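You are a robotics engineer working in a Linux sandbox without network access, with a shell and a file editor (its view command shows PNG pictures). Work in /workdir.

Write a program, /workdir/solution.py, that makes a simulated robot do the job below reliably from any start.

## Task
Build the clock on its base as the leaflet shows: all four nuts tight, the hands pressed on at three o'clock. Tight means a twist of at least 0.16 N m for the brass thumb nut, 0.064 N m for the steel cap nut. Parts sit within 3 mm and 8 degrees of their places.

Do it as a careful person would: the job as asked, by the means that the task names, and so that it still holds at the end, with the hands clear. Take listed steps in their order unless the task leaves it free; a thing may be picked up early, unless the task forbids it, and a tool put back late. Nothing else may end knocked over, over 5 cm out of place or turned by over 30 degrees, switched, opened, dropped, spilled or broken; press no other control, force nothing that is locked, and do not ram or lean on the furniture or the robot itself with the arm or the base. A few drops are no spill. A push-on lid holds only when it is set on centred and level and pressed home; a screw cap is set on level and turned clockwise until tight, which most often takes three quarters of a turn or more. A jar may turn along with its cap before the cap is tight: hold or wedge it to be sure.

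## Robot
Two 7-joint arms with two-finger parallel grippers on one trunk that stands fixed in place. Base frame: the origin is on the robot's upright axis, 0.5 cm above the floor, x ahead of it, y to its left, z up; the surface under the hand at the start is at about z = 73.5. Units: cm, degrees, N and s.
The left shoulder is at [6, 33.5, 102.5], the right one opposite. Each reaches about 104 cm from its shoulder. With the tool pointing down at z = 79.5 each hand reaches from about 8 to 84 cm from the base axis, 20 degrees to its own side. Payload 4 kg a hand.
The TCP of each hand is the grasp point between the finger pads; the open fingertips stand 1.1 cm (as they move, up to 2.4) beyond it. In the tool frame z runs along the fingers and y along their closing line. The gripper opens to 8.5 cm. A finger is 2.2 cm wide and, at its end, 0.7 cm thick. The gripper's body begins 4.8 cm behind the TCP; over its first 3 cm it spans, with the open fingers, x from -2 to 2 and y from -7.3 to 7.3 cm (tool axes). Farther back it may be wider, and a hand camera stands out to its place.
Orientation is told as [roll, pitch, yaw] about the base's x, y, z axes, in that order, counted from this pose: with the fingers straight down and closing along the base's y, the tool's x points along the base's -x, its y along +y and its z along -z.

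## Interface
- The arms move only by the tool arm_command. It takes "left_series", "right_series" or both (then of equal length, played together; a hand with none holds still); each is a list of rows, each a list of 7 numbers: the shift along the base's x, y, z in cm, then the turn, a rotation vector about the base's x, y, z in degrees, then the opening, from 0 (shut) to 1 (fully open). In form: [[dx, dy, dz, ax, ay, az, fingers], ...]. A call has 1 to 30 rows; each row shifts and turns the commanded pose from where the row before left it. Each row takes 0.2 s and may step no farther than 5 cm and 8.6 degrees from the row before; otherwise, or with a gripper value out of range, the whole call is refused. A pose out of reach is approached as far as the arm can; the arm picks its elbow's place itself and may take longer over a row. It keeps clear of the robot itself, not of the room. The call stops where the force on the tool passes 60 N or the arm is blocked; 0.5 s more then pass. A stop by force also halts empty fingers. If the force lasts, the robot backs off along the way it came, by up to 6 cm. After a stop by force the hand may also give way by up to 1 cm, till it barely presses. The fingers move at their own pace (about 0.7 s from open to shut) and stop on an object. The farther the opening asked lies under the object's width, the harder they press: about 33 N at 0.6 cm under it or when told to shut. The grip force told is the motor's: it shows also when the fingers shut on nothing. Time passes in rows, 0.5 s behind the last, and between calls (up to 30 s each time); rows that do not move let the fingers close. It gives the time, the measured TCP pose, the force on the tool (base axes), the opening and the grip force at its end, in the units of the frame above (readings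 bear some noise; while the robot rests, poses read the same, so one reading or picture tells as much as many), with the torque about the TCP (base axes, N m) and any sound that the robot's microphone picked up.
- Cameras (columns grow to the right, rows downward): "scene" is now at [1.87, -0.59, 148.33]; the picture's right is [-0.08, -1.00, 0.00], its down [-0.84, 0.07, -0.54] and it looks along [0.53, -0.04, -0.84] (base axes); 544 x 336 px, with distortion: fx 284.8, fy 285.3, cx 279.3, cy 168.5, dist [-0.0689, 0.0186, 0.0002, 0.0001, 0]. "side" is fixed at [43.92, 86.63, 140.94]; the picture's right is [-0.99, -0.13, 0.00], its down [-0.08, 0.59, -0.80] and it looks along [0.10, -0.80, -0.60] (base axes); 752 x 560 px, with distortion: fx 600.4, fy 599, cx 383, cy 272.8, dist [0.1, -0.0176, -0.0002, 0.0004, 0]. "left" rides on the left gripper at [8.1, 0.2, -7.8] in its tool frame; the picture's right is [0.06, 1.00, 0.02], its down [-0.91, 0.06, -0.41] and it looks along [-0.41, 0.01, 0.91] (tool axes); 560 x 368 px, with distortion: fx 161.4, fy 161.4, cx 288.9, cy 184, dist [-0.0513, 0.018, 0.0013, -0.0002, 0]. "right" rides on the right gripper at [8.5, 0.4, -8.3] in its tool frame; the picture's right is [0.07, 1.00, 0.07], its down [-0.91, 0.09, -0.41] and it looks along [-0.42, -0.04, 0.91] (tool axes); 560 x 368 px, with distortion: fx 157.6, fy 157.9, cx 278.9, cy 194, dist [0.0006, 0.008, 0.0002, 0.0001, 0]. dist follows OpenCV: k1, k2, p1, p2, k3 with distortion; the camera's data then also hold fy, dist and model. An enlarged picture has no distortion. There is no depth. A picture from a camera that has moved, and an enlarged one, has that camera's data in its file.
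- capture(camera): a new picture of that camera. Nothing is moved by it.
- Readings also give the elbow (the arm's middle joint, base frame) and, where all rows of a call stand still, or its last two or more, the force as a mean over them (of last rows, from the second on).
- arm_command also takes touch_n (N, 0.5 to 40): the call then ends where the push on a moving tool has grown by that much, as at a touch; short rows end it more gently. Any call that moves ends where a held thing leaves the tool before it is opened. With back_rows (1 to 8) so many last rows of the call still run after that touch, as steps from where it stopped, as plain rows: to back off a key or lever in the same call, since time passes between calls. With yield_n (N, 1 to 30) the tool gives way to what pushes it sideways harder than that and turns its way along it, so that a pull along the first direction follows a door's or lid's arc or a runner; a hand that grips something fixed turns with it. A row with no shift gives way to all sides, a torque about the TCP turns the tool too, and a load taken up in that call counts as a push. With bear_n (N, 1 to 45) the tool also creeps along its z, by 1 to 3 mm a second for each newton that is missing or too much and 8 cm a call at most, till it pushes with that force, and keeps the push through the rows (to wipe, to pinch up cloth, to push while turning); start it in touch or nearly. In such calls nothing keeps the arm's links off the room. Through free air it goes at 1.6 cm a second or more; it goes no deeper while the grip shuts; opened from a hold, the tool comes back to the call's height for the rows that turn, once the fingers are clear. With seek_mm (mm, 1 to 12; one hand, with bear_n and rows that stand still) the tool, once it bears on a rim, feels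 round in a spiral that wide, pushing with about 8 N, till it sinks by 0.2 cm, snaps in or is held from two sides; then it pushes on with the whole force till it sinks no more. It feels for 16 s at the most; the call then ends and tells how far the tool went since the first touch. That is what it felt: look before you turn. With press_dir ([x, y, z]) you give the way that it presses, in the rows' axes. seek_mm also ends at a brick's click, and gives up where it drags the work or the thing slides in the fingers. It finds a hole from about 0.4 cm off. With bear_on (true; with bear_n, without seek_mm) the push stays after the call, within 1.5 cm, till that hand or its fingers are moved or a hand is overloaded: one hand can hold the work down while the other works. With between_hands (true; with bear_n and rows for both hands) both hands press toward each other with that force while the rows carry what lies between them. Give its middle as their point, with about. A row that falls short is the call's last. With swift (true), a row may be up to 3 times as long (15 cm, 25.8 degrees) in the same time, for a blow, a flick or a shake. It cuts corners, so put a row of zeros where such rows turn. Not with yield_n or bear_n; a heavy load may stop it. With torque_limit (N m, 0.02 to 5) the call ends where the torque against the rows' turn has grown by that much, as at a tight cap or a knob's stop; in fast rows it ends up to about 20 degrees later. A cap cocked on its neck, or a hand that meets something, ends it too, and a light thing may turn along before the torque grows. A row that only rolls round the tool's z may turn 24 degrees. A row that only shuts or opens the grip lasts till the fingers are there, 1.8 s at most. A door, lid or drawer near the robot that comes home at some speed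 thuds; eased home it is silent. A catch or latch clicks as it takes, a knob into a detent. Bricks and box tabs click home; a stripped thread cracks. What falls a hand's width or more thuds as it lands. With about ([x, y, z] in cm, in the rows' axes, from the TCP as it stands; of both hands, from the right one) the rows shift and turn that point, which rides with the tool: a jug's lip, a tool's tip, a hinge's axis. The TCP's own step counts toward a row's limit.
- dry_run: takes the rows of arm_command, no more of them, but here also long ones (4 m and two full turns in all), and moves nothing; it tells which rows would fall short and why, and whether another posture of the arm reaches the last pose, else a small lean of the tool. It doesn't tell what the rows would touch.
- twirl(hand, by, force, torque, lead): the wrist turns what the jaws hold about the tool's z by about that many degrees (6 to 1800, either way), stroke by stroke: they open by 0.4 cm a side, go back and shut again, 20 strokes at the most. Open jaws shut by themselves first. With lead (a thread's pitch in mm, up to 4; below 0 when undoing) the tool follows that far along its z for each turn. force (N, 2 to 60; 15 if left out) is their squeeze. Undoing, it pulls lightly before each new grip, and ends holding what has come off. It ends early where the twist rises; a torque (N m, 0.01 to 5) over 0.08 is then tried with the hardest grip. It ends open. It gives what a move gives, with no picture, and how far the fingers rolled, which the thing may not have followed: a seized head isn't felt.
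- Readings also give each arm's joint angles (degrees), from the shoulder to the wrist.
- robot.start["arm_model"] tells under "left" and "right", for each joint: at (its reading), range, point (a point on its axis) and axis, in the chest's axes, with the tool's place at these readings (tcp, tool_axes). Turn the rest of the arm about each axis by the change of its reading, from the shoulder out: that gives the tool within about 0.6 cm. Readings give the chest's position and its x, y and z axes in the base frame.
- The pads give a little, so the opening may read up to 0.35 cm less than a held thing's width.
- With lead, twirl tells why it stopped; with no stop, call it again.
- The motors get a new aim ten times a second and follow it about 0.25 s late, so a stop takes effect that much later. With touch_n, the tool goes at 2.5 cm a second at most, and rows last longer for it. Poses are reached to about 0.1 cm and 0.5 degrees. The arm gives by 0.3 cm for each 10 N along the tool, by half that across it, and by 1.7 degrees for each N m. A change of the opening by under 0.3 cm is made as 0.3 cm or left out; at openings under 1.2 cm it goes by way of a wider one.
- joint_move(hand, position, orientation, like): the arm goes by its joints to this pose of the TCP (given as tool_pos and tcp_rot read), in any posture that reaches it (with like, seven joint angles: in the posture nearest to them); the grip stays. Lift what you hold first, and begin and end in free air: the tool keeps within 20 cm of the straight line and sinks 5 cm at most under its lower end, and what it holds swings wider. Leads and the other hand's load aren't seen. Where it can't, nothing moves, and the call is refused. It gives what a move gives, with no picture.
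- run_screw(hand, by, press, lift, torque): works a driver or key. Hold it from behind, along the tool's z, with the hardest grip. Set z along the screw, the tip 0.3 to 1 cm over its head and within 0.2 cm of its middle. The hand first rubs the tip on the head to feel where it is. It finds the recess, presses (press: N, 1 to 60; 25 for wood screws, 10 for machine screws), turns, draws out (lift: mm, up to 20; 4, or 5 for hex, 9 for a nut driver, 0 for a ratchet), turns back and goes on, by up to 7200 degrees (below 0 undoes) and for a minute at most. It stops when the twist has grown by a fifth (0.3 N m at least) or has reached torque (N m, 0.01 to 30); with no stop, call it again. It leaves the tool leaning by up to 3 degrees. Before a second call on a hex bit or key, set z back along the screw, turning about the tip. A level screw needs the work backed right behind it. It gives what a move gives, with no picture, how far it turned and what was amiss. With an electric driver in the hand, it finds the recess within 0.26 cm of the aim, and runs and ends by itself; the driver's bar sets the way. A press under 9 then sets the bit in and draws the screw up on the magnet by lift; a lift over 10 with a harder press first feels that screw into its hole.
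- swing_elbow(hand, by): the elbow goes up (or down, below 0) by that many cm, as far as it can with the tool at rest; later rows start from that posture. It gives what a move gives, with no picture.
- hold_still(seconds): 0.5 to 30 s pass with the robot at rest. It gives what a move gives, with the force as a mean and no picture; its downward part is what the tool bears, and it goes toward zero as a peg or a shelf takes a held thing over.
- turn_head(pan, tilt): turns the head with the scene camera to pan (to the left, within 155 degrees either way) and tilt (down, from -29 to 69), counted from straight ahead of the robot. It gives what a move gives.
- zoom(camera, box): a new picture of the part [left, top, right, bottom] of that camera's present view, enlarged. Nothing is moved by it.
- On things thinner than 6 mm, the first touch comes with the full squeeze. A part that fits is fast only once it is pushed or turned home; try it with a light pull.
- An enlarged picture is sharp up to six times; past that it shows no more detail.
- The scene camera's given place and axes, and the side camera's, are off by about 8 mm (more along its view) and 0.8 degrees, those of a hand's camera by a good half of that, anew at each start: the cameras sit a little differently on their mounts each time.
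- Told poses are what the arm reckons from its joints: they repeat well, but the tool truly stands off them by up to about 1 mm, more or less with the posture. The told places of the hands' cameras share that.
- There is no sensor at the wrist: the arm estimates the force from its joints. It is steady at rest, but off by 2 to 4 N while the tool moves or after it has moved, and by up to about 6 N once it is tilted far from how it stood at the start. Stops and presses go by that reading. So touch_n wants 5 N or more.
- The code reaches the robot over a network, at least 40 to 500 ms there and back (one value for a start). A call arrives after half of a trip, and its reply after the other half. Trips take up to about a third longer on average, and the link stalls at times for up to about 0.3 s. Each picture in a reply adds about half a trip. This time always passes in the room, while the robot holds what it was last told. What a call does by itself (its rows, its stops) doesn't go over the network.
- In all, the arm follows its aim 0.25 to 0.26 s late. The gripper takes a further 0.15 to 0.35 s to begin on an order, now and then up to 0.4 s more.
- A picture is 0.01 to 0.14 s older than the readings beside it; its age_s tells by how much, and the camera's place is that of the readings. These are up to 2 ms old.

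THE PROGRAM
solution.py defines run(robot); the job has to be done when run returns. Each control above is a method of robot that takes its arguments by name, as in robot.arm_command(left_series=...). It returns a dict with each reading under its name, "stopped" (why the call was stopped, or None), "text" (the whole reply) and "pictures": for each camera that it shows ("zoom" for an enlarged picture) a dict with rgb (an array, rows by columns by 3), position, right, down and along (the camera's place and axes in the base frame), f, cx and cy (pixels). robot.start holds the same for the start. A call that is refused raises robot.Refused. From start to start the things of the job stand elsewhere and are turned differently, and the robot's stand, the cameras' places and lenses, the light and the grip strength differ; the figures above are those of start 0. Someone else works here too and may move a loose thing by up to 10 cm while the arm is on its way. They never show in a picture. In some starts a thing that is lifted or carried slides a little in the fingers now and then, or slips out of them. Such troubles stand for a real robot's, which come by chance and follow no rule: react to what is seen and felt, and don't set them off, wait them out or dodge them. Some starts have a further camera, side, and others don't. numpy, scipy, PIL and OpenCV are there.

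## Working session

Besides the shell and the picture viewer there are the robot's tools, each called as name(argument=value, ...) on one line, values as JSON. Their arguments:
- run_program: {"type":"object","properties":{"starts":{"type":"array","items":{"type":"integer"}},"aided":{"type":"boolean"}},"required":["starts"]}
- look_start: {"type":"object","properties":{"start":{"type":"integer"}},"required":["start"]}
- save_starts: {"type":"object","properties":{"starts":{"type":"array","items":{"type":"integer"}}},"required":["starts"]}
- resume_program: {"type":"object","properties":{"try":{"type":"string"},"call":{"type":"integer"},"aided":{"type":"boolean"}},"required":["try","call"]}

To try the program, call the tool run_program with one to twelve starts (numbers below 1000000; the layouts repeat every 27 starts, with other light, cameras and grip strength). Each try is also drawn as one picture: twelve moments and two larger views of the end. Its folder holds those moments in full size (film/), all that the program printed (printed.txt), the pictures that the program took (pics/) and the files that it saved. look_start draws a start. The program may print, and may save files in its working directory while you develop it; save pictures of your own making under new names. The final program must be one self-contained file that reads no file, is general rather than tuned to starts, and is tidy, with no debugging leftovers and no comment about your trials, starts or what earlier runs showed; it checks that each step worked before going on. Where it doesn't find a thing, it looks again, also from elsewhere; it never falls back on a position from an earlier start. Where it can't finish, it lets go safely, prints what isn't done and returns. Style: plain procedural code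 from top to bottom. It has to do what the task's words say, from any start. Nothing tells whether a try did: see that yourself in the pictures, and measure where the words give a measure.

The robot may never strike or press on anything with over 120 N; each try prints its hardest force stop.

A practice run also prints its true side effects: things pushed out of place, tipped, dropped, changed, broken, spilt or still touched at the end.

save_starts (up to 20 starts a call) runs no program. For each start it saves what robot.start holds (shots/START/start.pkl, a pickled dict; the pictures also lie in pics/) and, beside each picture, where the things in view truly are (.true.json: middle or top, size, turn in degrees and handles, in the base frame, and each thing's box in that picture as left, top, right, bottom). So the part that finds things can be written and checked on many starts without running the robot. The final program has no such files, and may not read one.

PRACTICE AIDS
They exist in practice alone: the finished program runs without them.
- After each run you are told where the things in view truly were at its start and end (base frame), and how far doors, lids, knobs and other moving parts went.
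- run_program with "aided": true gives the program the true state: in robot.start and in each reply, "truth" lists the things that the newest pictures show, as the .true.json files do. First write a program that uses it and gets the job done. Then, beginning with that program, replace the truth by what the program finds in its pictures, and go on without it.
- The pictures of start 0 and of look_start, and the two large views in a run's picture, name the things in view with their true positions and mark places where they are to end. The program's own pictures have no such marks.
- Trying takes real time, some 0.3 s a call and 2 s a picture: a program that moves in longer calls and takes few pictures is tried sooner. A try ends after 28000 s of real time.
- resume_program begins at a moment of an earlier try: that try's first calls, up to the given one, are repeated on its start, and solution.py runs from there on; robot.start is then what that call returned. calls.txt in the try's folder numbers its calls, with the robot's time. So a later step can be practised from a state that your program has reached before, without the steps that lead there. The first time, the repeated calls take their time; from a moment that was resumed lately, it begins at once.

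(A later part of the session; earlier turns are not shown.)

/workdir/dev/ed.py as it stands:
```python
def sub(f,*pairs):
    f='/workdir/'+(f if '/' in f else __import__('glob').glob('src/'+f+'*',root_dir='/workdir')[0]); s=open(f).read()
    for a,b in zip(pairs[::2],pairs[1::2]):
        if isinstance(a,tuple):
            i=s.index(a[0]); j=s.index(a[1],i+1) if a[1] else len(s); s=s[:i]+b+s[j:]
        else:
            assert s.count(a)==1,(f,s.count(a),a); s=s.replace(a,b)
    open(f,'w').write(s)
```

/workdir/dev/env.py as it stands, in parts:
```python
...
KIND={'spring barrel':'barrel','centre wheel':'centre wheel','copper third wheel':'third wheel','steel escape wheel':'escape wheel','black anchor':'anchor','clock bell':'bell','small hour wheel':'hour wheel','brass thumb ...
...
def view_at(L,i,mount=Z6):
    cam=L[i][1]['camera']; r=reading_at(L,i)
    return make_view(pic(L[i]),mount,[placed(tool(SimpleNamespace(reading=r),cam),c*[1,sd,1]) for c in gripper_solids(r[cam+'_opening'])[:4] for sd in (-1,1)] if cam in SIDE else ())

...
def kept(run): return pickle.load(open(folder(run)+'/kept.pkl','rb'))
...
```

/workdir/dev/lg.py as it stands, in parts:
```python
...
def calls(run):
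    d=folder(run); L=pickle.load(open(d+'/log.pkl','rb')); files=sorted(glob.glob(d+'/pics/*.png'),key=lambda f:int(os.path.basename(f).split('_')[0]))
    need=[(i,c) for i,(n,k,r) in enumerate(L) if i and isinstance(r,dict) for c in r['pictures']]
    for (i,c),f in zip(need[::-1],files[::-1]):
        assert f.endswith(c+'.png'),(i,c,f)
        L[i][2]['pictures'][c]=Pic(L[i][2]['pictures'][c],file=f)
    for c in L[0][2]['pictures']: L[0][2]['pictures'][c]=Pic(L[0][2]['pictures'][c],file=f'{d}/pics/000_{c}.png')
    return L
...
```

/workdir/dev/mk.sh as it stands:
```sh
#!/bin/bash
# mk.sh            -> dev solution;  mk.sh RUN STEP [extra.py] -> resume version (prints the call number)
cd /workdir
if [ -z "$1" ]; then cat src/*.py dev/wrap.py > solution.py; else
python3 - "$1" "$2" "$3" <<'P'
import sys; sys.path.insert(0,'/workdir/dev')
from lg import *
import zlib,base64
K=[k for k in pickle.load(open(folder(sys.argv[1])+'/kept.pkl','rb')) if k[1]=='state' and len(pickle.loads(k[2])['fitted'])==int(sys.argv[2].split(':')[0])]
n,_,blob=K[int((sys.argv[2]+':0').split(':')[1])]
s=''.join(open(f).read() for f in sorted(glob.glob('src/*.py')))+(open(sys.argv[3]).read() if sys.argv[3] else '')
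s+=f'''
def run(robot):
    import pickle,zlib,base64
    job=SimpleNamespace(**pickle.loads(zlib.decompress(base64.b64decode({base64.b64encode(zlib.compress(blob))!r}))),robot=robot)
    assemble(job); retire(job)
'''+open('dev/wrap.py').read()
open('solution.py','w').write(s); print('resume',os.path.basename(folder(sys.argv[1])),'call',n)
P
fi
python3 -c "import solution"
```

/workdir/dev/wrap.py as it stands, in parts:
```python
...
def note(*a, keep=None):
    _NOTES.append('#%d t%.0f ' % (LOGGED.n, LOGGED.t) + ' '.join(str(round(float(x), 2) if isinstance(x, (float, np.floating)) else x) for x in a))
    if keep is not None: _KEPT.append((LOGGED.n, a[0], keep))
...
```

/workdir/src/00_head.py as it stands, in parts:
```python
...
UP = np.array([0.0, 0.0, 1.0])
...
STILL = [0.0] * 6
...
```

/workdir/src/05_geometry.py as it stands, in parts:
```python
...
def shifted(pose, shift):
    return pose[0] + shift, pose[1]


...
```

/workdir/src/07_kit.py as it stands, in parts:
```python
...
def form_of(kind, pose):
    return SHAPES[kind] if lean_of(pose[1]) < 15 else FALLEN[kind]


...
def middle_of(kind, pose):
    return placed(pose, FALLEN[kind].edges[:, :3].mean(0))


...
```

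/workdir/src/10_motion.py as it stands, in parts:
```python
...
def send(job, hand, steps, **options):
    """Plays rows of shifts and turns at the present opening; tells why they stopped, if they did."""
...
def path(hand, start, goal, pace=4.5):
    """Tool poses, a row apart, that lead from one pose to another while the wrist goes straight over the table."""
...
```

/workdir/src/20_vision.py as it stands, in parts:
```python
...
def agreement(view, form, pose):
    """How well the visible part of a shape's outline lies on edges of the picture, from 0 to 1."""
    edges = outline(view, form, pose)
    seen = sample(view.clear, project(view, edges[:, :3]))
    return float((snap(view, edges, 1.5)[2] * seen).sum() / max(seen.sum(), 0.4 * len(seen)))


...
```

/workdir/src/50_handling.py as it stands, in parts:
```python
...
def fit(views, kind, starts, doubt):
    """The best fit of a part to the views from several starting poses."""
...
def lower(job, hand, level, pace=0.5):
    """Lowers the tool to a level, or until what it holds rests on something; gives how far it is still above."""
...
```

```bash
cd /workdir && cat src/40_survey.py src/45_planning.py; cat dev/wrap.py; cat dev/n.sh
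```

```text
# ---------------------------------------------------------------- the table

def bare_table(view, points, base):
    """Which of these grid points show the bare table top, and which lie within the table's outline."""
    colour = sample(cv2.GaussianBlur(np.log(view.rgb.astype(np.float32) + 6), (0, 0), 0.8), project(view, points))
    tone = colour @ np.array([[0.15, 1, 0], [0, -1, 0.6], [0, 0, -0.6]], np.float32)
    away = abs(points - base[0])
    beside = (away[..., 0] < 15) & (away[..., 1] > 17) & (away[..., 1] < 45)
    like = norm(tone - np.median(tone[beside], 0), axis=-1) < 0.1
    smooth = cv2.morphologyEx(colour, cv2.MORPH_GRADIENT, np.ones((2, 2))).max(-1) < 0.09
    _, labels = cv2.connectedComponents(cv2.morphologyEx(np.uint8(like & smooth), cv2.MORPH_OPEN, np.ones((3, 3))))
    bare = np.isin(labels, np.flatnonzero(np.bincount(labels[beside])[1:] > 0.1 * beside.sum()) + 1)
    within = cv2.fillConvexPoly(np.zeros(bare.shape, np.uint8), cv2.convexHull(cv2.findNonZero(np.uint8(bare))), 1)
    return bare, within > 0


def covered(view, things, points, rim):
    """Which points show within `rim` pixels of one of the things, each given by points on it."""
    mask = np.zeros(view.size[::-1], np.float32)
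    for thing in things:
        hull = cv2.convexHull(project(view, thing).round().astype(np.int32))
        cv2.polylines(cv2.fillConvexPoly(mask, hull, 1), [hull], True, 1, 2 * rim + 1)
    return sample(mask, project(view, points)) > 0.5


def by_marks(view, pose, span):
    """The dial's pose, turned by up to `span` degrees to fit its hour ticks and the red mark on its y axis."""
    turns = np.arange(-span, span, 0.15)
    ticks = np.array([about_z(90 + 30 * hour) @ [r, 0, 1.5] for hour in range(12) for r in (7.38, 7.48, 7.58)])
    pixels = project(view, placed(pose, [ticks @ about_z(turn).T for turn in turns]))
    colour = sample(cv2.GaussianBlur(np.log(view.rgb.astype(np.float32) + 6), (0, 0), 1.0), pixels)
    seen = sample(cv2.erode(view.clear, np.ones((9, 9))), pixels) > 0.99
    dark = np.clip(np.median(colour[seen, 1]) - colour[..., 1], -0.2, 0.8) * seen
    red = (colour[..., 0] - colour[..., 1]) * seen
    score = dark[:, 3:].sum(1) / (seen[:, 3:].sum(1) + 1) + np.minimum(red[:, :3], 0.5).mean(1)
    return pose[0], pose[1] @ about_z(turns[score.argmax()])


def spot(view, kind, pose, reach):
    """Finds a part within `reach` of a pose, however it is turned if it stands upright; gives (score, pose)."""
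    form = form_of(kind, pose)
    poses = [shifted(stance, pose[0]) for stance in form.stances] if lean_of(pose[1]) < 1 else [pose]
    score, pose = best_of(search(view, form, start, reach) for start in poses)
    _, pose = refine([view], form, pose, [0.1, 0.1, 1e-3, 1e-4, 1e-4, 0.04])
    return score, by_marks(view, pose, 180) if kind == 'dial' else pose


def apart(kind, pose, things):
    return all(cdist(bulk(kind, pose)[:, :2], placed(other, SHAPES[name].patches[0][1])[:, :2]).min() > 0.4
               for name, other in things)


def weighed(job, view, kind, hints):
    """Hints of a lost part count for less where a known thing shows, and far from where it was lost."""
    clock = np.vstack([bulk('base', job.base)] + [pin_tip(job.base, name) for name in PINS])
    known = [clock, *(bulk(part.kind, part.pose) for part in job.loose)] + [job.leaflet] * (len(job.leaflet) > 0)
    places = np.array([middle_of(kind, pose) for _, pose in hints] + [job.lost_at])
    weights = 0.6 + 0.4 * np.exp(-(norm((places - job.lost_at)[:, :2], axis=1) / 20) ** 2)
    weights *= np.where(covered(view, known, places, 1), 0.5, 1)
    return [(score * weight, pose) for (score, pose), weight in zip(hints, weights) if score > 0.2]


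def survey(job, kinds, head=HEADS[0], missing=None):
    """Maps the table by the scene camera: the leaflet, the upright parts of these kinds, clutter and bare ground.

    Gives (score, pose) for whatever else looks like the missing kind, however it lies."""
    park(job)
    view = look_round(job, *head)
    if missing:
        follow_base(job)
    points = grid(job.base[0], 45, 85, 0.5)
    bare, within = bare_table(view, points, job.base)
    coarse = points[::16, ::16][within[::16, ::16]]
    found = []
    score, pose = best_of(scan(view, SHAPES['leaflet'], coarse, 5))
    if score > 0.3:
        job.leaflet = placed(pose, np.vstack([leaflet_border(inset) for inset in np.arange(0, 14, 2)])[:, :3])
    fixed = [thing for thing in (bulk('base', job.base), job.leaflet) if len(thing)]
    results = {kind: scan(view, SHAPES[kind], coarse + 1.2 * UP * (kind == 'bridge'), 5)
               for kind in ('bridge', 'dial') if kind in (*kinds, missing)}
    for kind in set(results) - {missing}:
        score, pose = best_of(result for result in results[kind] if not covered(view, fixed, [result[1][0]], 0))
        if score > 0.25:
            found.append((kind, spot(look_at(job, 'scene', bulk(kind, pose), 2), kind, pose, 1.5)[1]))
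    busy = cv2.dilate(cv2.erode(np.uint8(within), np.ones((5, 5))) & ~bare, np.ones((7, 7))) > 0
    cells = points[::6, ::6][busy[::6, ::6]]
    cells = cells[~covered(view, fixed + [bulk(*thing) for thing in found if thing[0] == 'bridge'], cells + UP, 0)]
    small = [kind for kind in SMALL_PARTS if kind in (*kinds, missing)]
    for close, group in close_ups(job, 'scene', cells, 4) if small else ():
        for kind in small:
            form = FALLEN[kind] if kind == missing else SHAPES[kind]
            results[kind] = results.get(kind, []) + scan(close, form, cells[group], 1.8)
    for kind in small:
        for score, pose in ranked(results.get(kind, []), 0.28):
            wanted = sum(name == kind for name, _ in found) < kinds.count(kind)
            if wanted and apart(kind, pose, found) and not covered(view, fixed, [pose[0] + UP], 0):
                found.append((kind, pose))
                note('survey', kind, round(score, 2), pose[0], off_truth(job, kind, pose))
    job.loose = [SimpleNamespace(kind=kind, pose=pose, examined=False) for kind, pose in found]
    job.clutter = points[within & ~bare & ~covered(view, fixed + [bulk(*thing) for thing in found], points, 3)] + UP
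    job.bare = points[::6, ::6][cv2.distanceTransform(np.uint8(bare), cv2.DIST_L2, 3)[::6, ::6] > 7]
    return weighed(job, view, missing, results.get(missing, []))


def view_from_above(job, place, points, rim):
    """A view of the points from over a place, by the hand that gets there best."""
    stations = {hand: lookout(job, hand, place, 0, 15) for hand in SIDE}
    hand = min(SIDE, key=lambda side: stations[side][0] + (side != job.at_work))
    job.opening[hand] = WIDEST
    travel(job, hand, stations[hand][1])
    return look_at(job, hand, points, rim)


def views_round(job, points, rim):
    """Views of the points from three sides, by the hand that gets there best."""
    stations = {hand: [lookout(job, hand, points.mean(0), 0, 15, offset) for offset in ((2, 13), (-14, 0), (2, -13))]
                for hand in SIDE}
    hand = min(SIDE, key=lambda side: sum(cost for cost, _ in stations[side]) + (side != job.at_work))
    job.opening[hand], views = WIDEST, []
    for _, pose in stations[hand]:
        travel(job, hand, pose)
        views.append(look_at(job, hand, points, rim))
    return views


def examine(job, kind, pose):
    """Has a close look near a pose for a loose part, however it lies; gives (score, pose)."""
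    form, middle = FALLEN[kind], middle_of(kind, pose)
    views = views_round(job, bulk(kind, pose), 3.5)
    poses = [shifted(stance, np.append((middle - middle_of(kind, stance))[:2], job.base[0][2] + 0.4))
             for stance in form.stances]
    score, pose = recognise(views, form, poses, 3)
    pose = steadied(kind, pose, LEVEL, 3)
    pose = by_marks(views[0], pose, 180) if kind == 'dial' else pose
    gap = bulk(kind, pose)[:, 2].min() - job.base[0][2]
    fitted = any(norm(chain(job.base, seat)[0] - pose[0]) < 1 for name, seat in job.fitted if name == kind)
    note('examine', kind, score, 'lean', lean_of(pose[1]), 'gap', gap, pose[0], off_truth(job, kind, pose), keep=(kind, pose, dict(job.mounts)))
    return score * (gap > -0.7 and not fitted), shifted(pose, -UP * min(gap, 0))


def enter(job, kind, pose):
    """Adds an examined part to the map."""
    job.loose.append(SimpleNamespace(kind=kind, pose=pose, examined=True))
    job.clutter = job.clutter[~covered(lens(job, 'scene'), [bulk(kind, pose)], job.clutter - UP, 3)]


def sweep(job, kind):
    """Looks by the hands' cameras on and beside the base, where the scene camera's view is poor."""
    results = []
    for place in placed(job.base, [(x, y, 1) for x, y in ((-10, 7), (10, 7), (10, -7), (-10, -7))]):
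        cells = placed((place, job.base[1]), grid(0, 9, 6, 3).reshape(-1, 3))
        view = view_from_above(job, place, cells, 4)
        results += weighed(job, view, kind, scan(view, FALLEN[kind], cells, 1.8))
    return results


def search_for(job, kind):
    """Maps the table anew, and examines what may be parts of this kind until they are found."""
    kinds = [step.kind for step in STEPS[len(job.fitted):]]
    for head in 2 * (HEADS[0], None, *HEADS[1:]):
        hints = survey(job, [other for other in kinds if other != kind], head, kind) if head else sweep(job, kind)
        tried, seen = [] if head == HEADS[0] else tried, []
        for _, pose in ranked(hints):
            if sum(score > 0.5 for score, _ in seen) == kinds.count(kind) or len(seen) == kinds.count(kind) + 4:
                break
            if all(norm(middle_of(kind, pose) - place) > 2.5 for place in tried):
                tried.append(middle_of(kind, pose))
                seen.append(examine(job, kind, pose))
        for _, pose in ranked(seen, 0.33)[:kinds.count(kind)]:
            if all(norm(pose[0] - part.pose[0]) > 1 for part in job.loose):
                enter(job, kind, pose)
        if any(part.kind == kind for part in job.loose):
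            return
    raise GiveUp(f'the {kind} is not to be found')


# ---------------------------------------------------------------- choosing a hand and a hold

def holds(kind):
    """Ways to hold a part from above, as (cost, tool pose in the part's frame)."""
    height, width, depth = GRIPS[kind]
    places = [(0.0, (0, 0, 0), 0)]
    if kind == 'bridge':
        places = [(0.5 * abs(x) + 12 * z, (x, 0, z), heading)
                  for z in (0, 0.38) for x in (0, -2.5, 2.5, -4, 4) for heading in (0, 180)]
    elif kind == 'dial':
        places = [(0.0, 6.58 * about_z(a)[:, 0], a + b) for a in range(0, 360, 10) for b in (-90, 90)]
    elif kind in POINTERS:
        places = [(0.0, (0, 0, 0), flat) for flat in np.arange(22.5, 360, 45)]
    for tilt, aside, cost in ((0, 0, 0), (0, 0.45, 0.6), (12, 0.3, 0.8), (22, 0.55, 1.3), (32, 0.7, 2), (37, 0.7, 2.6),
                              (42, 0.7, 3.2), (48, 0.7, 4.5)):
        for extra, place, heading in places:
            axes = tool_axes(heading, tilt)
            touch = place + UP * (height - depth + (1.1 - aside) * np.sin(np.radians(tilt)))
            yield cost + extra, (touch - axes @ [-aside, 0, fingertip(width)], axes)


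def side_holds(kind):
    """Ways to hold a fallen part, across its axis or along it, as (cost, tool pose in the part's frame, width)."""
    point, width = SIDE_GRIPS[kind]
    height = GRIPS[kind][0]
    headings = range(0, 360, 90 if kind in HANDS else 180 if kind in POINTERS else 360)
    frames = [(point, about_z(heading), width) for heading in headings]
    if kind in (*HANDS, *TWIST):
        frames += [(UP * height / 2, rodrigues([side * np.pi / 2, 0, 0]), height) for side in (1, -1)]
    for (point, frame, width), tilt in product(frames, range(-170, 181, 10)):
        axes = frame @ tool_axes(0, tilt)
        for aside, bite, cost in ((0, 1.1, 0), (0.3, 0.6, 0.3), (0.8, 0.5, 1), (0.8, 0.33, 2)):
            for side in (1, -1) if aside else (1,):
                hold = point - axes @ [side * aside, 0, fingertip(width) - bite], axes
                if room(bulk(kind, (np.zeros(3), LEVEL)), hold, width + 0.9) > 0.08:
                    yield 1 + cost, hold, width


def like_poses(kind, pose):
    """The poses in which a part looks the same as in this one."""
    step = 180 if kind == 'bridge' else 360 if kind == 'dial' or kind in POINTERS else 10
    return [(pose[0], pose[1] @ about_z(turn)) for turn in range(0, 360, step)]


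def nearest_like(kind, pose, axes):
    """The pose, turned as near to these axes as the part's symmetry allows."""
    likes = like_poses(kind, pose)
    if len(likes) > 2:
        return pose[0], pose[1] @ about_z(bearing(axes[:, 0] @ pose[1]))
    return max(likes, key=lambda like: like[1][:, 0] @ axes[:, 0])


def load_of(kind, hold):
    return np.vstack([bulk(kind, inverse(hold))[::3], inverse(hold)[0]])


def reach_cost(job, hand, pose, load):
    return (strain(hand, *pose) + strain(hand, *aloft(job, pose, load))) / 2 + 0.001 * abs(posture(hand, *pose)[0][6])


def cramp(job, around, pose, opening):
    """The cost of having the gripper at this pose, for its nearness to the table and the things on it."""
    cost = crowding(headroom(pose, opening, job.base[0][2]) + 0.02)
    if cost == np.inf:
        return cost
    return max(cost / 2, crowding(room(around, pose, opening))) + min(2.0, crowding(room(job.clutter, pose, opening)))


def ways_to_take(job, hand, kind, pose, hold, width, around):
    """Gives (cost, tool pose, opening) for each way to take the part from this pose."""
    load = load_of(kind, hold)
    for at in (chain(like, hold) for like in like_poses(kind, pose)):
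        cost = reach_cost(job, hand, at, load) + 3 * abs(at[1][2, 1]) if at[1][2, 2] < -0.4 else np.inf
        for extra, play in ((0, 1.4), (0.5, 0.6)) if cost < np.inf else ():
            opening = min(width + play, WIDEST)
            yield cost + extra + cramp(job, around, at, opening), at, opening


def leaning(pose, hold, deg):
    """The part's pose leant toward one of the fingers that hold it."""
    return pose[0], pose[1] @ rodrigues(np.radians(deg) * np.cross(UP, hold[1][:, 1]))


def ways_to_put(job, hand, kind, pose, hold, around, fall):
    """Gives (cost, tool pose, (drop, lean)) for each way to put the part there, letting go up to `fall` cm early."""
    load = load_of(kind, hold)
    for like, lean in product(like_poses(kind, pose), LEANS.get(kind, [0])):
        at = chain(leaning(like, hold, lean), hold)
        cost = reach_cost(job, hand, at, load) + 0.6 * abs(lean)
        for drop in (0, 0.7, 1.4, 2.1) if cost < np.inf else ():
            if abs(lean) / 20 <= drop <= fall:
                gap = room(around, shifted(at, UP * drop), GRIPS[kind][1] + 0.5)
                yield cost + drop + crowding(gap), at, (drop, lean)


def cheapest(ways):
    return min(ways, key=lambda way: way[0], default=(np.inf, None, None))


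def plan(job, part, source, step):
    """The best way for one hand to bring a part from a pose to its pin."""
    kind, width = part.kind, GRIPS[part.kind][1]
    around, target = obstacles(job, part), chain(job.base, seat_of(step))
    best = SimpleNamespace(cost=np.inf, part=part)
    for cost, hold in holds(kind) if lean_of(source[1]) < 70 else ():
        for hand in SIDE if cost < best.cost else ():
            put_cost, put, manner = cheapest(ways_to_put(job, hand, kind, target, hold, around, step.fall))
            if cost + put_cost < best.cost:
                take_cost, take, opening = cheapest(ways_to_take(job, hand, kind, source, hold, width, around))
                if cost + put_cost + take_cost < best.cost:
                    best = SimpleNamespace(cost=cost + put_cost + take_cost, part=part, hand=hand, hold=hold,
                                           width=width, take=take, opening=opening, put=put, rest=None)
                    best.drop, best.lean = manner
    return best


def rests(kind, hold, width):
    """Gives (cost, tilt, height) for each tool pose at which the held part meets the table; upright is cheapest."""
    points = bulk(kind, inverse(hold))
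    for tilt in range(-44, 65, 2):
        axes = tool_axes(0, tilt)
        heights = points @ axes[2]
        cost = (lean_of(axes @ hold[1].T) / 25) ** 2 + 2 * (heights.mean() - heights.min())
        yield cost + crowding(headroom((-UP * heights.min(), axes), width, 0) + 0.02) / 2, tilt, -heights.min()


def ways_to_set_down(job, part, hand, hold, width):
    """Tool poses that leave the part on bare ground and as upright as can be, the best first."""
    around, load = obstacles(job, part), load_of(part.kind, hold)
    extent = cdist(load, inverse(hold)[0][None]).max()
    space = cdist(job.bare[:, :2], np.vstack([around[::3], job.clutter[::3]])[:, :2]).min(1) - extent
    awkward = (0.1 * abs(norm((job.bare - SHOULDER[hand])[:, :2], axis=1) - 48) + 0.04 * abs(job.bare[:, 1])
               - 0.4 * np.minimum(space, 6) + 50 * np.maximum(1.5 - space, 0))
    ways = []
    for (cost, tilt, height), k in product(sorted(rests(part.kind, hold, width))[:7:3], np.argsort(awkward)[:40:4]):
        for heading in range(-150, 151, 30) if cost < np.inf else ():
            axes = tool_axes(azimuth(hand, job.bare[k]) + heading, tilt)
            at = job.bare[k] + UP * height - axes @ inverse(hold)[0] * [1, 1, 0], axes
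            effort = cost + awkward[k] + reach_cost(job, hand, at, load)
            if effort < np.inf:
                ways.append((effort + cramp(job, around, at, min(width + 1, WIDEST)), at))
    return sorted((way for way in ways if way[0] < np.inf), key=lambda way: way[0])


def relay(job, part, step):
    """A way to move the part to bare ground so that it is then upright, or nearer to that, and within reach."""
    kind, around, takes = part.kind, obstacles(job, part), []
    options = [(*option, GRIPS[kind][1]) for option in holds(kind)]
    options += list(side_holds(kind)) if lean_of(part.pose[1]) > 25 and kind in SIDE_GRIPS else []
    for (cost, hold, width), hand in product(options, SIDE):
        take_cost, take, opening = cheapest(ways_to_take(job, hand, kind, part.pose, hold, width, around))
        if take_cost < np.inf:
            takes.append(SimpleNamespace(cost=cost + take_cost + min(rests(kind, hold, width))[0], part=part,
                                         hand=hand, hold=hold, width=width, take=take, opening=opening, put=None))
    for way in sorted(takes, key=lambda way: way.cost)[:12]:
        for _, way.rest in ways_to_set_down(job, part, way.hand, way.hold, way.width)[:60:3]:
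            after = chain(way.rest, inverse(way.hold))
            if lean_of(part.pose[1]) > 15 or plan(job, part, upright(after), step).cost < np.inf:
                return way
    raise GiveUp(f'the {kind} cannot be gripped where it lies')




# ======== dev wrapper
import pickle as _pk, traceback as _tb, time as _tm
np.set_printoptions(precision=2, suppress=True, linewidth=200)
_KIND = {'spring barrel':'barrel','centre wheel':'centre wheel','copper third wheel':'third wheel','steel escape wheel':'escape wheel','black anchor':'anchor','clock bell':'bell','small hour wheel':'hour wheel','brass thumb nut':'thumb nut','short hour hand':'hour hand','long minute hand':'minute hand','steel cap nut':'cap nut','brass bridge':'bridge','dial ring':'dial','clock base':'base'}
_NOTES = []; _KEPT = []
def note(*a, keep=None):
    _NOTES.append('#%d t%.0f ' % (LOGGED.n, LOGGED.t) + ' '.join(str(round(float(x), 2) if isinstance(x, (float, np.floating)) else x) for x in a))
    if keep is not None: _KEPT.append((LOGGED.n, a[0], keep))
def _tpose(t):
    k = _KIND[t['name']]; yaw = t['yaw'] + {'anchor': 180, 'minute hand': 90}.get(k, 0); off = {'anchor': .43, 'hour hand': 2.13, 'minute hand': 3.2}.get(k, 0)
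    return np.r_[t['centre'][:2], t['foot_top_z'][0]] - about_z(yaw)[:, 0] * off, yaw, t['tilt']
def off_truth(job, kind, pose):
    T = [_tpose(t) for t in LOGGED.truth if _KIND.get(t['name']) == kind]
    if not T: return '-'
    p, yaw, tilt = min(T, key=lambda t: norm(t[0] - pose[0]))
    return 'off %s %s tilt %s' % (pose[0] - p, round(wrap(bearing(pose[1][:, 0]) - yaw), 1) if len(like_poses(kind, pose)) < 3 else '', tilt)
def snapshot(job):
    d = {k: v for k, v in vars(job).items() if k not in ('robot', 'reading', 'lenses')}
    d['reading'] = {k: v for k, v in job.reading.items() if k not in ('pictures', 'truth')}
    d['lenses'] = {c: SimpleNamespace(**{k: x for k, x in vars(v).items() if k not in ('rgb', 'clear', 'gx', 'gy', 'layers')}) for c, v in job.lenses.items()}
    return _pk.dumps(d)
class _Logged:
    def __init__(s, robot):
        s.r = robot; s.start = robot.start; s.Refused = robot.Refused; s.log = []; s.n = 0; s.t = 0; s.truth = []; s.add('start', {}, robot.start)
    def add(s, name, k, r):
        d = dict(r); d['pictures'] = {c: {a: b for a, b in p.items() if a != 'rgb'} for c, p in r.get('pictures', {}).items()}
        s.log.append((name, k, d)); s.t = r.get('time', s.t)
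        if d['pictures']: s.truth = r.get('truth') or []
    def __getattr__(s, name):
        def f(**k):
            try: r = getattr(s.r, name)(**k)
            except s.Refused as e:
                note('REFUSED', name, e); raise
            s.n += 1; s.add(name, k, r)
            if name not in ('capture', 'zoom'):
                ex = [l[:100] for l in r['text'].split('\n') if not l.startswith(('left_', 'right_', 'time', 'chest', 'head')) and 'joints allow' not in l and 'as was asked' not in l and 'amount asked' not in l]
                if ex: note('  >>', ex)
            return r
        return f
_run = run
def run(robot):
    global LOGGED
    LOGGED = w = _Logged(robot); t = _tm.time(); c = _tm.process_time()
    try: _run(w)
    except Exception: note(_tb.format_exc())
    note('calls', w.n, 'real', round(_tm.time() - t), 'cpu', round(_tm.process_time() - c))
    _pk.dump(w.log, open('log.pkl', 'wb')); _pk.dump(_KEPT, open('kept.pkl', 'wb')); open('notes.txt', 'w').write('\n'.join(_NOTES) + '\n')
#!/bin/bash
# n.sh RUN START [grep pattern] [from call] [to call]
awk -v a=${4:-0} -v b=${5:-99999} '/^#/{n=substr($1,2)+0} n>=a&&n<=b' /workdir/runs/$(printf %03d $1)_start$2/notes.txt | grep -E "${3:-.}" | sed -e 's/  */ /g; s/\([^0-9]\)0\./\1./g; s/ t[0-9]* / /' | cut -c1-${W:-140}
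```

```bash
cd /workdir && cat dev/t_hand.py; ls runs | tail -30
```

```text
exec(open('/workdir/dev/env.py').read())
rows=[]
for run in sys.argv[1:]:
    L=calls(run); prev=None
    for n,tag,k in kept(run):
        if tag!='in hand': continue
        kind,pose,mount,seen=k; hand=L[n][1]['camera']; now=tool(SimpleNamespace(reading=reading_at(L,n)),hand); ahead=np.cross(UP,now[1][:,1])
        if norm(seen[0]-pose[0])<.13 and lean_of(seen[1].T@pose[1])<4: continue
        v=view_at(L,n,mount); T=[t for t in L[n][2]['truth'] if KIND.get(t['name'])==kind]; t=min(T,key=lambda t:norm(t['centre']-pose[0]))
        E=FALLEN[kind].edges[:,:3]; c=np.r_[(E.min(0)+E.max(0))[:2]/2,GRIPS[kind][0]/2]; F=np.column_stack([ahead,now[1][:,1],UP])
        yd=1e-3 if kind=='anchor' else .02
        sa,A=fit([v],kind,[shifted(pose,ahead*b) for b in np.arange(-.6,.7,.15)],[.1,.1,1e-3,.02,.02,yd])
        sb,B=fit([v],kind,[shifted(pose,-UP*b) for b in np.arange(-.3,.95,.15)],[.02,.02,.3,.02,.02,yd])
        sc,C=fit([v],kind,[A,B],[.3,.3,.3,.05,.05,yd])
        f=lambda P:((placed(P,c)-placed(pose,c))@F)[[0,2]].round(2)
        print(run,n,kind[:7],'true',((t['centre']-placed(pose,c))@F)[[0,2]].round(2),'A %.2f'%sa,f(A),'B %.2f'%sb,f(B),'C %.2f'%sc,f(C))
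014_start59
014_start62
015_start27
015_start55
015_start59
015_start62
016_start81
016_start82
016_start84
016_start88
016_start92
016_start93
017_start108
017_start109
017_start111
017_start115
017_start119
017_start120
018_start115
018_start27
018_start55
018_start84
018_start88
018_start93
019_start115
019_start137
019_start140
019_start143
019_start27
019_start88
```

```bash
cd /workdir && for s in 88 27 137 143; do echo == $s; W=220 dev/n.sh 19 $s 'cap nut|gate|>>' | tail -22; done | cut -c1-220 | grep -v -E 'spot|survey' | head -90
```

```text
== 88
#644 >> ['stopped in row 10 (left hand): the held thing left the tool; the commanded pose is now the measured ']
#645 >> ['left hand out of reach, approached as far as the arm can: row 13 (row 13: joint 1 at its end (1 is a']
#710 gate 0 -.58 [-.1, -.1, -1.6]
#807 gate 0 -.54 [-.6, -.8, -2.8]
#907 gate 0 -.54 [-2.0, .3, -1.8]
#949 gate 0 -.58 [-.2, .5, -1.8]
#982 gate 0 -.51 [-1.3, 1.9, -1.2]
#995 >> ['heard: snap']
#1054 gate 0 -.59 [-.2, .0, -.9]
#1098 gate 0 -.57 [-2.2, 1.6, -2.4]
#1111 >> ['heard: snap']
#1120 == cap nut centre direct left 1.03 [-30. 12. .] [-23.46 12. ] 1.8 3.2
#1126 inspect cap nut .57 off [-.05 -.01 -.13] tilt 0 lean .0
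#1129 take cap nut [ .01 .05 -.06] 1.76 False
#1131 in hand cap nut .74 [ .02 .01 -. ] lean .0 off [-.08 .04 -.04] tilt 0 1.76
#1141 in hand cap nut .72 [ .02 .01 -. ] lean .0 off [ .01 -.04 .04] tilt 1 1.76
#1144 in hand cap nut .75 [-.02 -. . ] lean .0 off [-.03 -.03 -.03] tilt 1 1.76
#1145 gate 0 -.36 [.0, 1.3, -.5]
#1153 seated cap nut 2 .79 [-. . .59] .0 true off [-.05 -.02 -.75] tilt 0
#1233 seated cap nut 2 .58 [-.01 .01 .07] .0 true off [-.05 -.02 -.16] tilt 0
== 27
#717 gate 0 -.6 [-2.9, -.6, 1.9]
#799 >> ['left hand out of reach, approached as far as the arm can: row 15 (row 15: joint 1 at its end (1 is a']
#821 >> ['stopped in row 9 (left hand): the held thing left the tool; the commanded pose is now the measured o']
#905 gate 0 -.62 [-3.2, -1.5, 1.0]
#923 >> ['stopped in row 5 (right hand): the held thing left the tool; the commanded pose is now the measured ']
#988 gate 0 -.59 [.2, 1.7, .0]
#1025 gate 0 -.56 [1.2, 1.2, 1.3]
#1037 >> ['heard: snap']
#1070 gate 0 -.52 [.3, .7, .7]
#1071 >> ['heard: snap']
#1084 == cap nut centre direct left .55 [-10. -. .] [-47.98 -. ] 1.8 3.2
#1091 inspect cap nut .71 off [-.02 -.03 -.02] tilt 0 lean .0
#1094 take cap nut [ . -.06 .02] 1.76 False
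#1096 in hand cap nut .7 [-.01 .02 . ] lean .0 off [-.06 -. .01] tilt 0 1.76
#1106 in hand cap nut .75 [ .03 -.04 . ] lean .0 off [ . -.04 .01] tilt 0 1.76
#1109 in hand cap nut .77 [. .03 . ] lean .0 off [-.12 -.02 .01] tilt 0 1.76
#1112 gate 0 -.37 [-2.7, .9, 4.2]
#1120 seated cap nut 2 .76 [ .01 -. .57] .0 true off [-.05 .01 -.55] tilt 0
#1185 seated cap nut 2 .72 [.04 .01 .07] .0 true off [-.03 -. .03] tilt 0
== 137
#324 gate 0 -.5 [-2.3, -.3, -1.9]
#363 gate 0 -.5 [-.8, -.5, -1.9]
#371 gate 0 -.53 [-.5, 2.4, -2.2]
#407 gate 0 -.52 [-.5, -.7, -.7]
#526 gate 0 -.57 [-1.0, -.4, -1.0]
#659 gate 0 -.54 [-.1, -.7, -2.2]
#857 gate 0 -.53 [-.8, .5, -.6]
#897 gate 0 -.55 [.5, .6, -.3]
#934 gate 0 -.59 [-.5, .8, -.6]
#947 >> ['heard: snap']
#982 gate 0 -.6 [-.8, -.2, -.4]
#994 >> ['heard: snap']
#1003 == cap nut centre direct right 1.11 [50. 12. .] [24.34 12. ] 1.8 3.2
#1009 inspect cap nut .66 off [.08 .07 .1 ] tilt 0 lean .0
#1012 take cap nut [-.01 -.05 .05] 1.76 False
#1014 in hand cap nut .74 [ .03 .06 -. ] lean .0 off [.08 .08 .12] tilt 0 1.76
#1024 in hand cap nut .75 [-.02 -.05 -. ] lean .0 off [.09 .05 .08] tilt 1 1.76
#1027 in hand cap nut .77 [-.02 .01 -. ] lean .0 off [-.02 .08 .05] tilt 1 1.76
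#1028 gate 0 -.35 [-1.7, 1.0, 1.0]
#1036 seated cap nut 2 .66 [ .02 -.02 .62] .0 true off [ .06 .09 -.62] tilt 0
#1140 seated cap nut 2 .72 [-.02 -.01 .03] .0 true off [ .07 .08 -. ] tilt 0
== 143
#808 gate 1 -.52 [.2, .7, 1.2]
#827 >> ['stopped in row 7 (right hand): the held thing left the tool; the commanded pose is now the measured ']
#880 gate 0 -.56 [-.2, .3, 1.9]
#894 >> ['heard: snap']
#928 gate 0 -.63 [.2, .4, 1.6]
#941 >> ['heard: snap']
#950 == cap nut centre direct left 1.28 [ . 12. .] [-28.04 12. ] 1.8 3.2
#957 inspect cap nut .66 off [-.01 -.1 .08] tilt 0 lean .0
#960 take cap nut [-.07 .05 -.02] 1.76 False
#962 in hand cap nut .71 [.1 .01 . ] lean .0 off [ .02 -.12 .15] tilt 0 1.76
#971 in hand cap nut .79 [.01 .03 . ] lean .0 off [ .01 -.08 .17] tilt 1 1.76
#974 in hand cap nut .78 [-.02 -.02 . ] lean .0 off [ .05 -.11 .14] tilt 1 1.76
#976 gate 0 -.29 [.9, 1.5, 2.5]
#978 in hand cap nut .74 [-. .01 . ] lean .0 off [-.01 -.08 .22] tilt 0 1.76
#980 >> ['the left tool went since the first touch: [-.04, .01, -.01]', 'stopped in row 3 (left hand): it sank and bears again, or is held from two sides; the commanded pose']
#980 gate 1 -.3 [1.4, .9, -.8]
#982 in hand cap nut .71 [.01 .02 . ] lean .0 off [ .01 -.1 .2 ] tilt 0 1.76
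#983 gate 2 -.31 [-2.5, -.1, 2.7]
#991 seated cap nut 2 .73 [-.01 .03 .67] -.0 true off [-.02 -.09 -.5 ] tilt 0
#1059 seated cap nut 2 .81 [ .15 .02 -.01] -.0 true off [-.14 -.02 .05] tilt 0
```

```bash
cd /workdir && cat dev/env.py dev/lg.py && cat > dev/t_insp.py <<'E'
exec(open('/workdir/dev/env.py').read())
import collections
R=collections.defaultdict(list)
for run in sys.argv[1:]:
    L=calls(run)
    for n,tag,k in kept(run):
        if tag!='inspect': continue
        kind,pose,mount=k
        m=max(i for i in range(n) if L[i][0] in('zoom','capture'))
        a=[agreement(view_at(L,i,mount),form_of(kind,pose),pose) for i in (m,n)]
        T=[t for t in L[n][2]['truth'] if KIND.get(t['name'])==kind]; d=min([norm(t['centre']-middle_of(kind,pose)) for t in T]+[99])
        R[kind].append((round(min(a),2),round(a[0],2),round(a[1],2),round(d,1),run,n))
for k,v in R.items(): print(k,len(v),sorted(v)[:4])
E
python3 dev/t_insp.py 019_27 019_88 019_115 019_137 019_140 019_143 018_27 018_55 018_84 018_88 018_93 018_115 2>&1 | tail -20
```

```text
import sys,glob,time; sys.path.insert(0,'/workdir/dev')
from lg import *
for _f in sorted(glob.glob('/workdir/src/*.py')): exec(compile(open(_f).read(),_f,'exec'),globals())
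np.set_printoptions(precision=3,suppress=True,linewidth=200)
Z6=np.zeros(6)
KIND={'spring barrel':'barrel','centre wheel':'centre wheel','copper third wheel':'third wheel','steel escape wheel':'escape wheel','black anchor':'anchor','clock bell':'bell','small hour wheel':'hour wheel','brass thumb nut':'thumb nut','short hour hand':'hour hand','long minute hand':'minute hand','steel cap nut':'cap nut','brass bridge':'bridge','dial ring':'dial','clock base':'base'}
def tpose(t):
    k=KIND[t['name']]; yaw=t['yaw']+{'anchor':180,'minute hand':90}.get(k,0); off={'anchor':.43,'hour hand':2.13,'minute hand':3.2}.get(k,0)
    return np.r_[t['centre'][:2],t['foot_top_z'][0]]-about_z(yaw)[:,0]*off,about_z(yaw)
def crop(v,Es,P,half,size=200):
    c=project(v,P); sc=size/2/(half*pixels_per_cm(v,P)); M=np.array([[sc,0,size/2-sc*c[0]],[0,sc,size/2-sc*c[1]]])
    im=cv2.warpAffine((v.rgb*(.6+.4*v.clear[...,None])+(1-v.clear[...,None])*[0,0,60]).astype(np.uint8),M,(size,size),flags=cv2.INTER_CUBIC)
    for E in Es:
        for u in project(v,E[:,:3])*sc+M[:,2]:
            x,y=int(round(u[0])),int(round(u[1]))
            if 0<=x<size and 0<=y<size: im[y,x]=(255,0,255)
    return im
def draw(v,Es):
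    im=(v.rgb*(.6+.4*v.clear[...,None])+(1-v.clear[...,None])*[0,0,60]).astype(np.uint8)
    for E in Es:
        for u in project(v,E[:,:3]):
            x,y=int(round(u[0])),int(round(u[1]))
            if 0<=x<im.shape[1] and 0<=y<im.shape[0]: im[y:y+2,x:x+1]=(255,0,255)
    return im
def reading_at(L,i):
    while not(isinstance(L[i][2],dict) and 'left_tool_pos' in L[i][2]): i-=1
    return L[i][2]
def view_at(L,i,mount=Z6):
    cam=L[i][1]['camera']; r=reading_at(L,i)
    return make_view(pic(L[i]),mount,[placed(tool(SimpleNamespace(reading=r),cam),c*[1,sd,1]) for c in gripper_solids(r[cam+'_opening'])[:4] for sd in (-1,1)] if cam in SIDE else ())

def note(*a): print(*a)
def off_truth(*a): return ''
def kept(run): return pickle.load(open(folder(run)+'/kept.pkl','rb'))
def inspections(runs,kinds=None):
    for run in runs:
        L=calls(run)
        for n,tag,k in kept(run):
            if tag=='inspect' and (kinds is None or k[0] in kinds):
                idx=[i for i in range(n+1) if L[i][0] in('zoom','capture')][-2:]
                T=[tpose(t) for i in idx for t in L[i][2].get('truth',[]) if KIND.get(t['name'])==k[0]]
                yield SimpleNamespace(run=run,n=n,kind=k[0],pose=k[1],views=[view_at(L,i,k[2]) for i in idx],true=min(T,key=lambda t:norm(t[0]-k[1][0])) if T else None)
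import pickle,sys,glob,os,numpy as np
from PIL import Image, ImageDraw
def load(n): return pickle.load(open(glob.glob(f'/workdir/runs/{int(n):03d}_*/log.pkl')[0],'rb'))
def folder(run):
    a,_,b=str(run).partition('_'); return sorted(glob.glob(f'/workdir/runs/{int(a):03d}_start{b or "*"}'))[0]
class Pic(dict):
    def __missing__(s,k):
        if k=='rgb': return np.array(Image.open(s['file']).convert('RGB'))
        raise KeyError(k)
def calls(run):
    d=folder(run); L=pickle.load(open(d+'/log.pkl','rb')); files=sorted(glob.glob(d+'/pics/*.png'),key=lambda f:int(os.path.basename(f).split('_')[0]))
    need=[(i,c) for i,(n,k,r) in enumerate(L) if i and isinstance(r,dict) for c in r['pictures']]
    for (i,c),f in zip(need[::-1],files[::-1]):
        assert f.endswith(c+'.png'),(i,c,f)
        L[i][2]['pictures'][c]=Pic(L[i][2]['pictures'][c],file=f)
    for c in L[0][2]['pictures']: L[0][2]['pictures'][c]=Pic(L[0][2]['pictures'][c],file=f'{d}/pics/000_{c}.png')
    return L
def sheet(ims,out='/tmp/a.png',cols=3,scale=1,labels=None):
    ims=[Image.fromarray(i) for i in ims]
    if scale!=1: ims=[i.resize((int(i.width*scale),int(i.height*scale)),Image.LANCZOS) for i in ims]
    w=max(i.width for i in ims);h=max(i.height for i in ims)
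    M=Image.new('RGB',(w*min(cols,len(ims)),h*((len(ims)+cols-1)//cols)))
    for k,i in enumerate(ims):
        i=i.convert('RGB')
        if labels: ImageDraw.Draw(i).text((3,3),str(labels[k]),fill=(255,255,0))
        M.paste(i,((k%cols)*w,(k//cols)*h))
    M.save(out)
def pic(c): return next(iter(c[2]['pictures'].values()))
if __name__=='__main__':
    L=calls(sys.argv[1]); idx=[]
    for a in sys.argv[2].split(','):
        lo,_,hi=a.partition('-'); idx+=[i for i in range(int(lo),min(len(L),int(hi or lo)+1)) if isinstance(L[i][2],dict) and L[i][2]['pictures']]
    sheet([pic(L[i])['rgb'] for i in idx],'/tmp/a.png',int(sys.argv[3]) if len(sys.argv)>3 else 3,float(sys.argv[4]) if len(sys.argv)>4 else 1,idx)
barrel 13 [(0.48, 0.6, 0.48, np.float64(0.1), '019_137', 123), (0.51, 0.58, 0.51, np.float64(0.2), '019_140', 124), (0.52, 0.52, 0.66, np.float64(0.3), '019_88', 127), (0.54, 0.62, 0.54, np.float64(0.2), '018_84', 119)]
centre wheel 12 [(0.5, 0.71, 0.5, np.float64(0.6), '019_137', 162), (0.65, 0.65, 0.74, np.float64(0.6), '018_55', 208), (0.66, 0.71, 0.66, np.float64(0.5), '018_84', 159), (0.67, 0.67, 0.67, np.float64(0.4), '019_143', 161)]
third wheel 15 [(0.06, 0.67, 0.06, np.float64(10.0), '018_55', 241), (0.09, 0.73, 0.09, np.float64(6.5), '018_115', 189), (0.63, 0.63, 0.7, np.float64(0.1), '019_143', 196), (0.63, 0.63, 0.71, np.float64(0.1), '019_137', 195)]
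escape wheel 13 [(0.12, 0.67, 0.12, np.float64(7.0), '019_27', 251), (0.53, 0.7, 0.53, np.float64(0.2), '018_84', 226), (0.56, 0.56, 0.71, np.float64(0.1), '019_27', 295), (0.58, 0.68, 0.58, np.float64(0.1), '019_140', 220)]
anchor 15 [(0.65, 0.65, 0.78, np.float64(0.3), '018_55', 368), (0.72, 0.79, 0.72, np.float64(0.3), '018_27', 329), (0.74, 0.74, 0.76, np.float64(0.3), '018_93', 270), (0.74, 0.82, 0.74, np.float64(0.3), '019_137', 267)]
bell 11 [(0.62, 0.78, 0.62, np.float64(0.2), '018_93', 314), (0.63, 0.79, 0.63, np.float64(0.3), '018_55', 405), (0.65, 0.65, 0.66, np.float64(0.3), '019_137', 300), (0.65, 0.79, 0.65, np.float64(0.2), '019_88', 328)]
bridge 13 [(0.84, 0.86, 0.84, np.float64(0.3), '019_143', 340), (0.85, 0.87, 0.85, np.float64(0.2), '019_88', 368), (0.86, 0.88, 0.86, np.float64(0.3), '019_137', 337), (0.86, 0.92, 0.86, np.float64(0.5), '018_115', 427)]
thumb nut 34 [(0.13, 0.9, 0.13, np.float64(8.6), '018_93', 662), (0.42, 0.42, 0.89, np.float64(0.1), '019_143', 392), (0.49, 0.49, 0.8, np.float64(0.1), '018_27', 615), (0.5, 0.9, 0.5, np.float64(0.1), '018_93', 703)]
hour wheel 9 [(0.34, 0.34, 0.61, np.float64(0.2), '019_143', 698), (0.52, 0.62, 0.52, np.float64(0.2), '019_137', 838), (0.52, 0.64, 0.52, np.float64(0.3), '019_88', 885), (0.55, 0.55, 0.66, np.float64(0.1), '019_143', 733)]
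dial 10 [(0.75, 0.79, 0.75, np.float64(0.7), '018_93', 849), (0.75, 0.8, 0.75, np.float64(0.7), '018_93', 885), (0.75, 0.9, 0.75, np.float64(0.7), '019_27', 919), (0.76, 0.85, 0.76, np.float64(0.6), '018_84', 954)]
hour hand 8 [(0.57, 0.72, 0.57, np.float64(1.1), '018_93', 964), (0.67, 0.74, 0.67, np.float64(1.1), '019_143', 821), (0.67, 0.77, 0.67, np.float64(1.1), '018_84', 992), (0.7, 0.74, 0.7, np.float64(1.1), '019_143', 859)]
minute hand 10 [(0.66, 0.74, 0.66, np.float64(1.4), '019_137', 962), (0.69, 0.69, 0.74, np.float64(1.6), '019_143', 909), (0.71, 0.71, 0.73, np.float64(1.5), '018_55', 1002), (0.71, 0.82, 0.71, np.float64(1.5), '018_93', 1014)]
cap nut 7 [(0.53, 0.53, 0.62, np.float64(0.2), '019_88', 1126), (0.62, 0.7, 0.62, np.float64(0.1), '019_143', 957), (0.63, 0.63, 0.68, np.float64(0.1), '019_137', 1009), (0.64, 0.64, 0.74, np.float64(0.0), '018_55', 1050)]
```

```bash
cd /workdir && cat > /tmp/e.py <<'E'
import sys; sys.path.insert(0,'/workdir/dev')
from ed import sub
sub('50',
"""    confirms = part.examined and norm(pose[0] - planned[0]) < 0.4
    return score > (0.33 if confirms else 0.5) and part.pose[1][:, 0] @ planned[1][:, 0] > 0.97
""",
"""    score = min(score, agreement(low, form_of(kind, pose), pose))
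    confirms = part.examined and norm(pose[0] - planned[0]) < 0.4
    return score > (0.28 if confirms else 0.4) and part.pose[1][:, 0] @ planned[1][:, 0] > 0.97
""",
("    ahead = np.cross(UP, now[1][:, 1])\n    doubt =", "    note('in hand'"),
"""    ahead, turn = np.cross(UP, now[1][:, 1]), 1e-3 if kind == 'anchor' else 0.02
    slides = np.arange(-0.6, 0.7, 0.15)
    score, seen = fit([view], kind, [shifted(pose, ahead * by) for by in slides], [0.1, 0.1, 1e-3, 0.02, 0.02, turn])
    if norm(seen[0] - pose[0]) > 0.13 or score < 0.45:
        _, sunk = fit([view], kind, [shifted(pose, UP * (by - 0.3)) for by in slides],
                      [0.02, 0.02, 0.3, 0.02, 0.02, turn])
        score, seen = fit([view], kind, [seen, sunk], [0.3, 0.3, 0.3, 0.05, 0.05, turn])
""",
("        if lower(job, hand, level - 0.55, 0.15) > 0.25 and attempt:", "        depth = level"),
"""        felt = ''
        if lower(job, hand, level - 0.55, 0.15) > 0.25 and attempt:
            felt = send(job, hand, [STILL] * 3, bear_n=8, seek_mm=3.5, press_dir=[0, 0, -1]) or ''
""",
"        if depth > 0.3:\n", "        if depth > (0.12 if 'two sides' in felt else 0.3):\n")
E
python3 /tmp/e.py && dev/mk.sh && grep -h "two sides\|first touch" runs/01[6-9]*/notes.txt | cut -c1-220 | head -20
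```

```text
#907 t1203   >> ['the right tool went since the first touch: [-0.12, -0.06, -1.79]', 'heard: snap', 'stopped in row 3 (right hand): it sank and bears again, or is held from two sides; the commanded pos']
#305 t398   >> ['the left tool went since the first touch: [0.23, -0.09, -0.67]', 'stopped in row 3 (left hand): it sank and bears again, or is held from two sides; the commanded pose']
#315 t398   >> ['the left tool went since the first touch: [0.08, 0.03, 0.0]', 'stopped in row 3 (left hand): it sank and bears again, or is held from two sides; the commanded pose']
#326 t416   >> ['the left tool went since the first touch: [0.07, 0.03, 0.01]', 'stopped in row 3 (left hand): it sank and bears again, or is held from two sides; the commanded pose']
#338 t447   >> ['the left tool went since the first touch: [-0.01, -0.11, -0.12]']
#980 t1762   >> ['the left tool went since the first touch: [-0.04, 0.01, -0.01]', 'stopped in row 3 (left hand): it sank and bears again, or is held from two sides; the commanded pose']
#236 t335   >> ['the left tool went since the first touch: [0.16, -0.34, -3.2]', 'stopped in row 3 (left hand): it sank and bears again, or is held from two sides; the commanded pose']
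```

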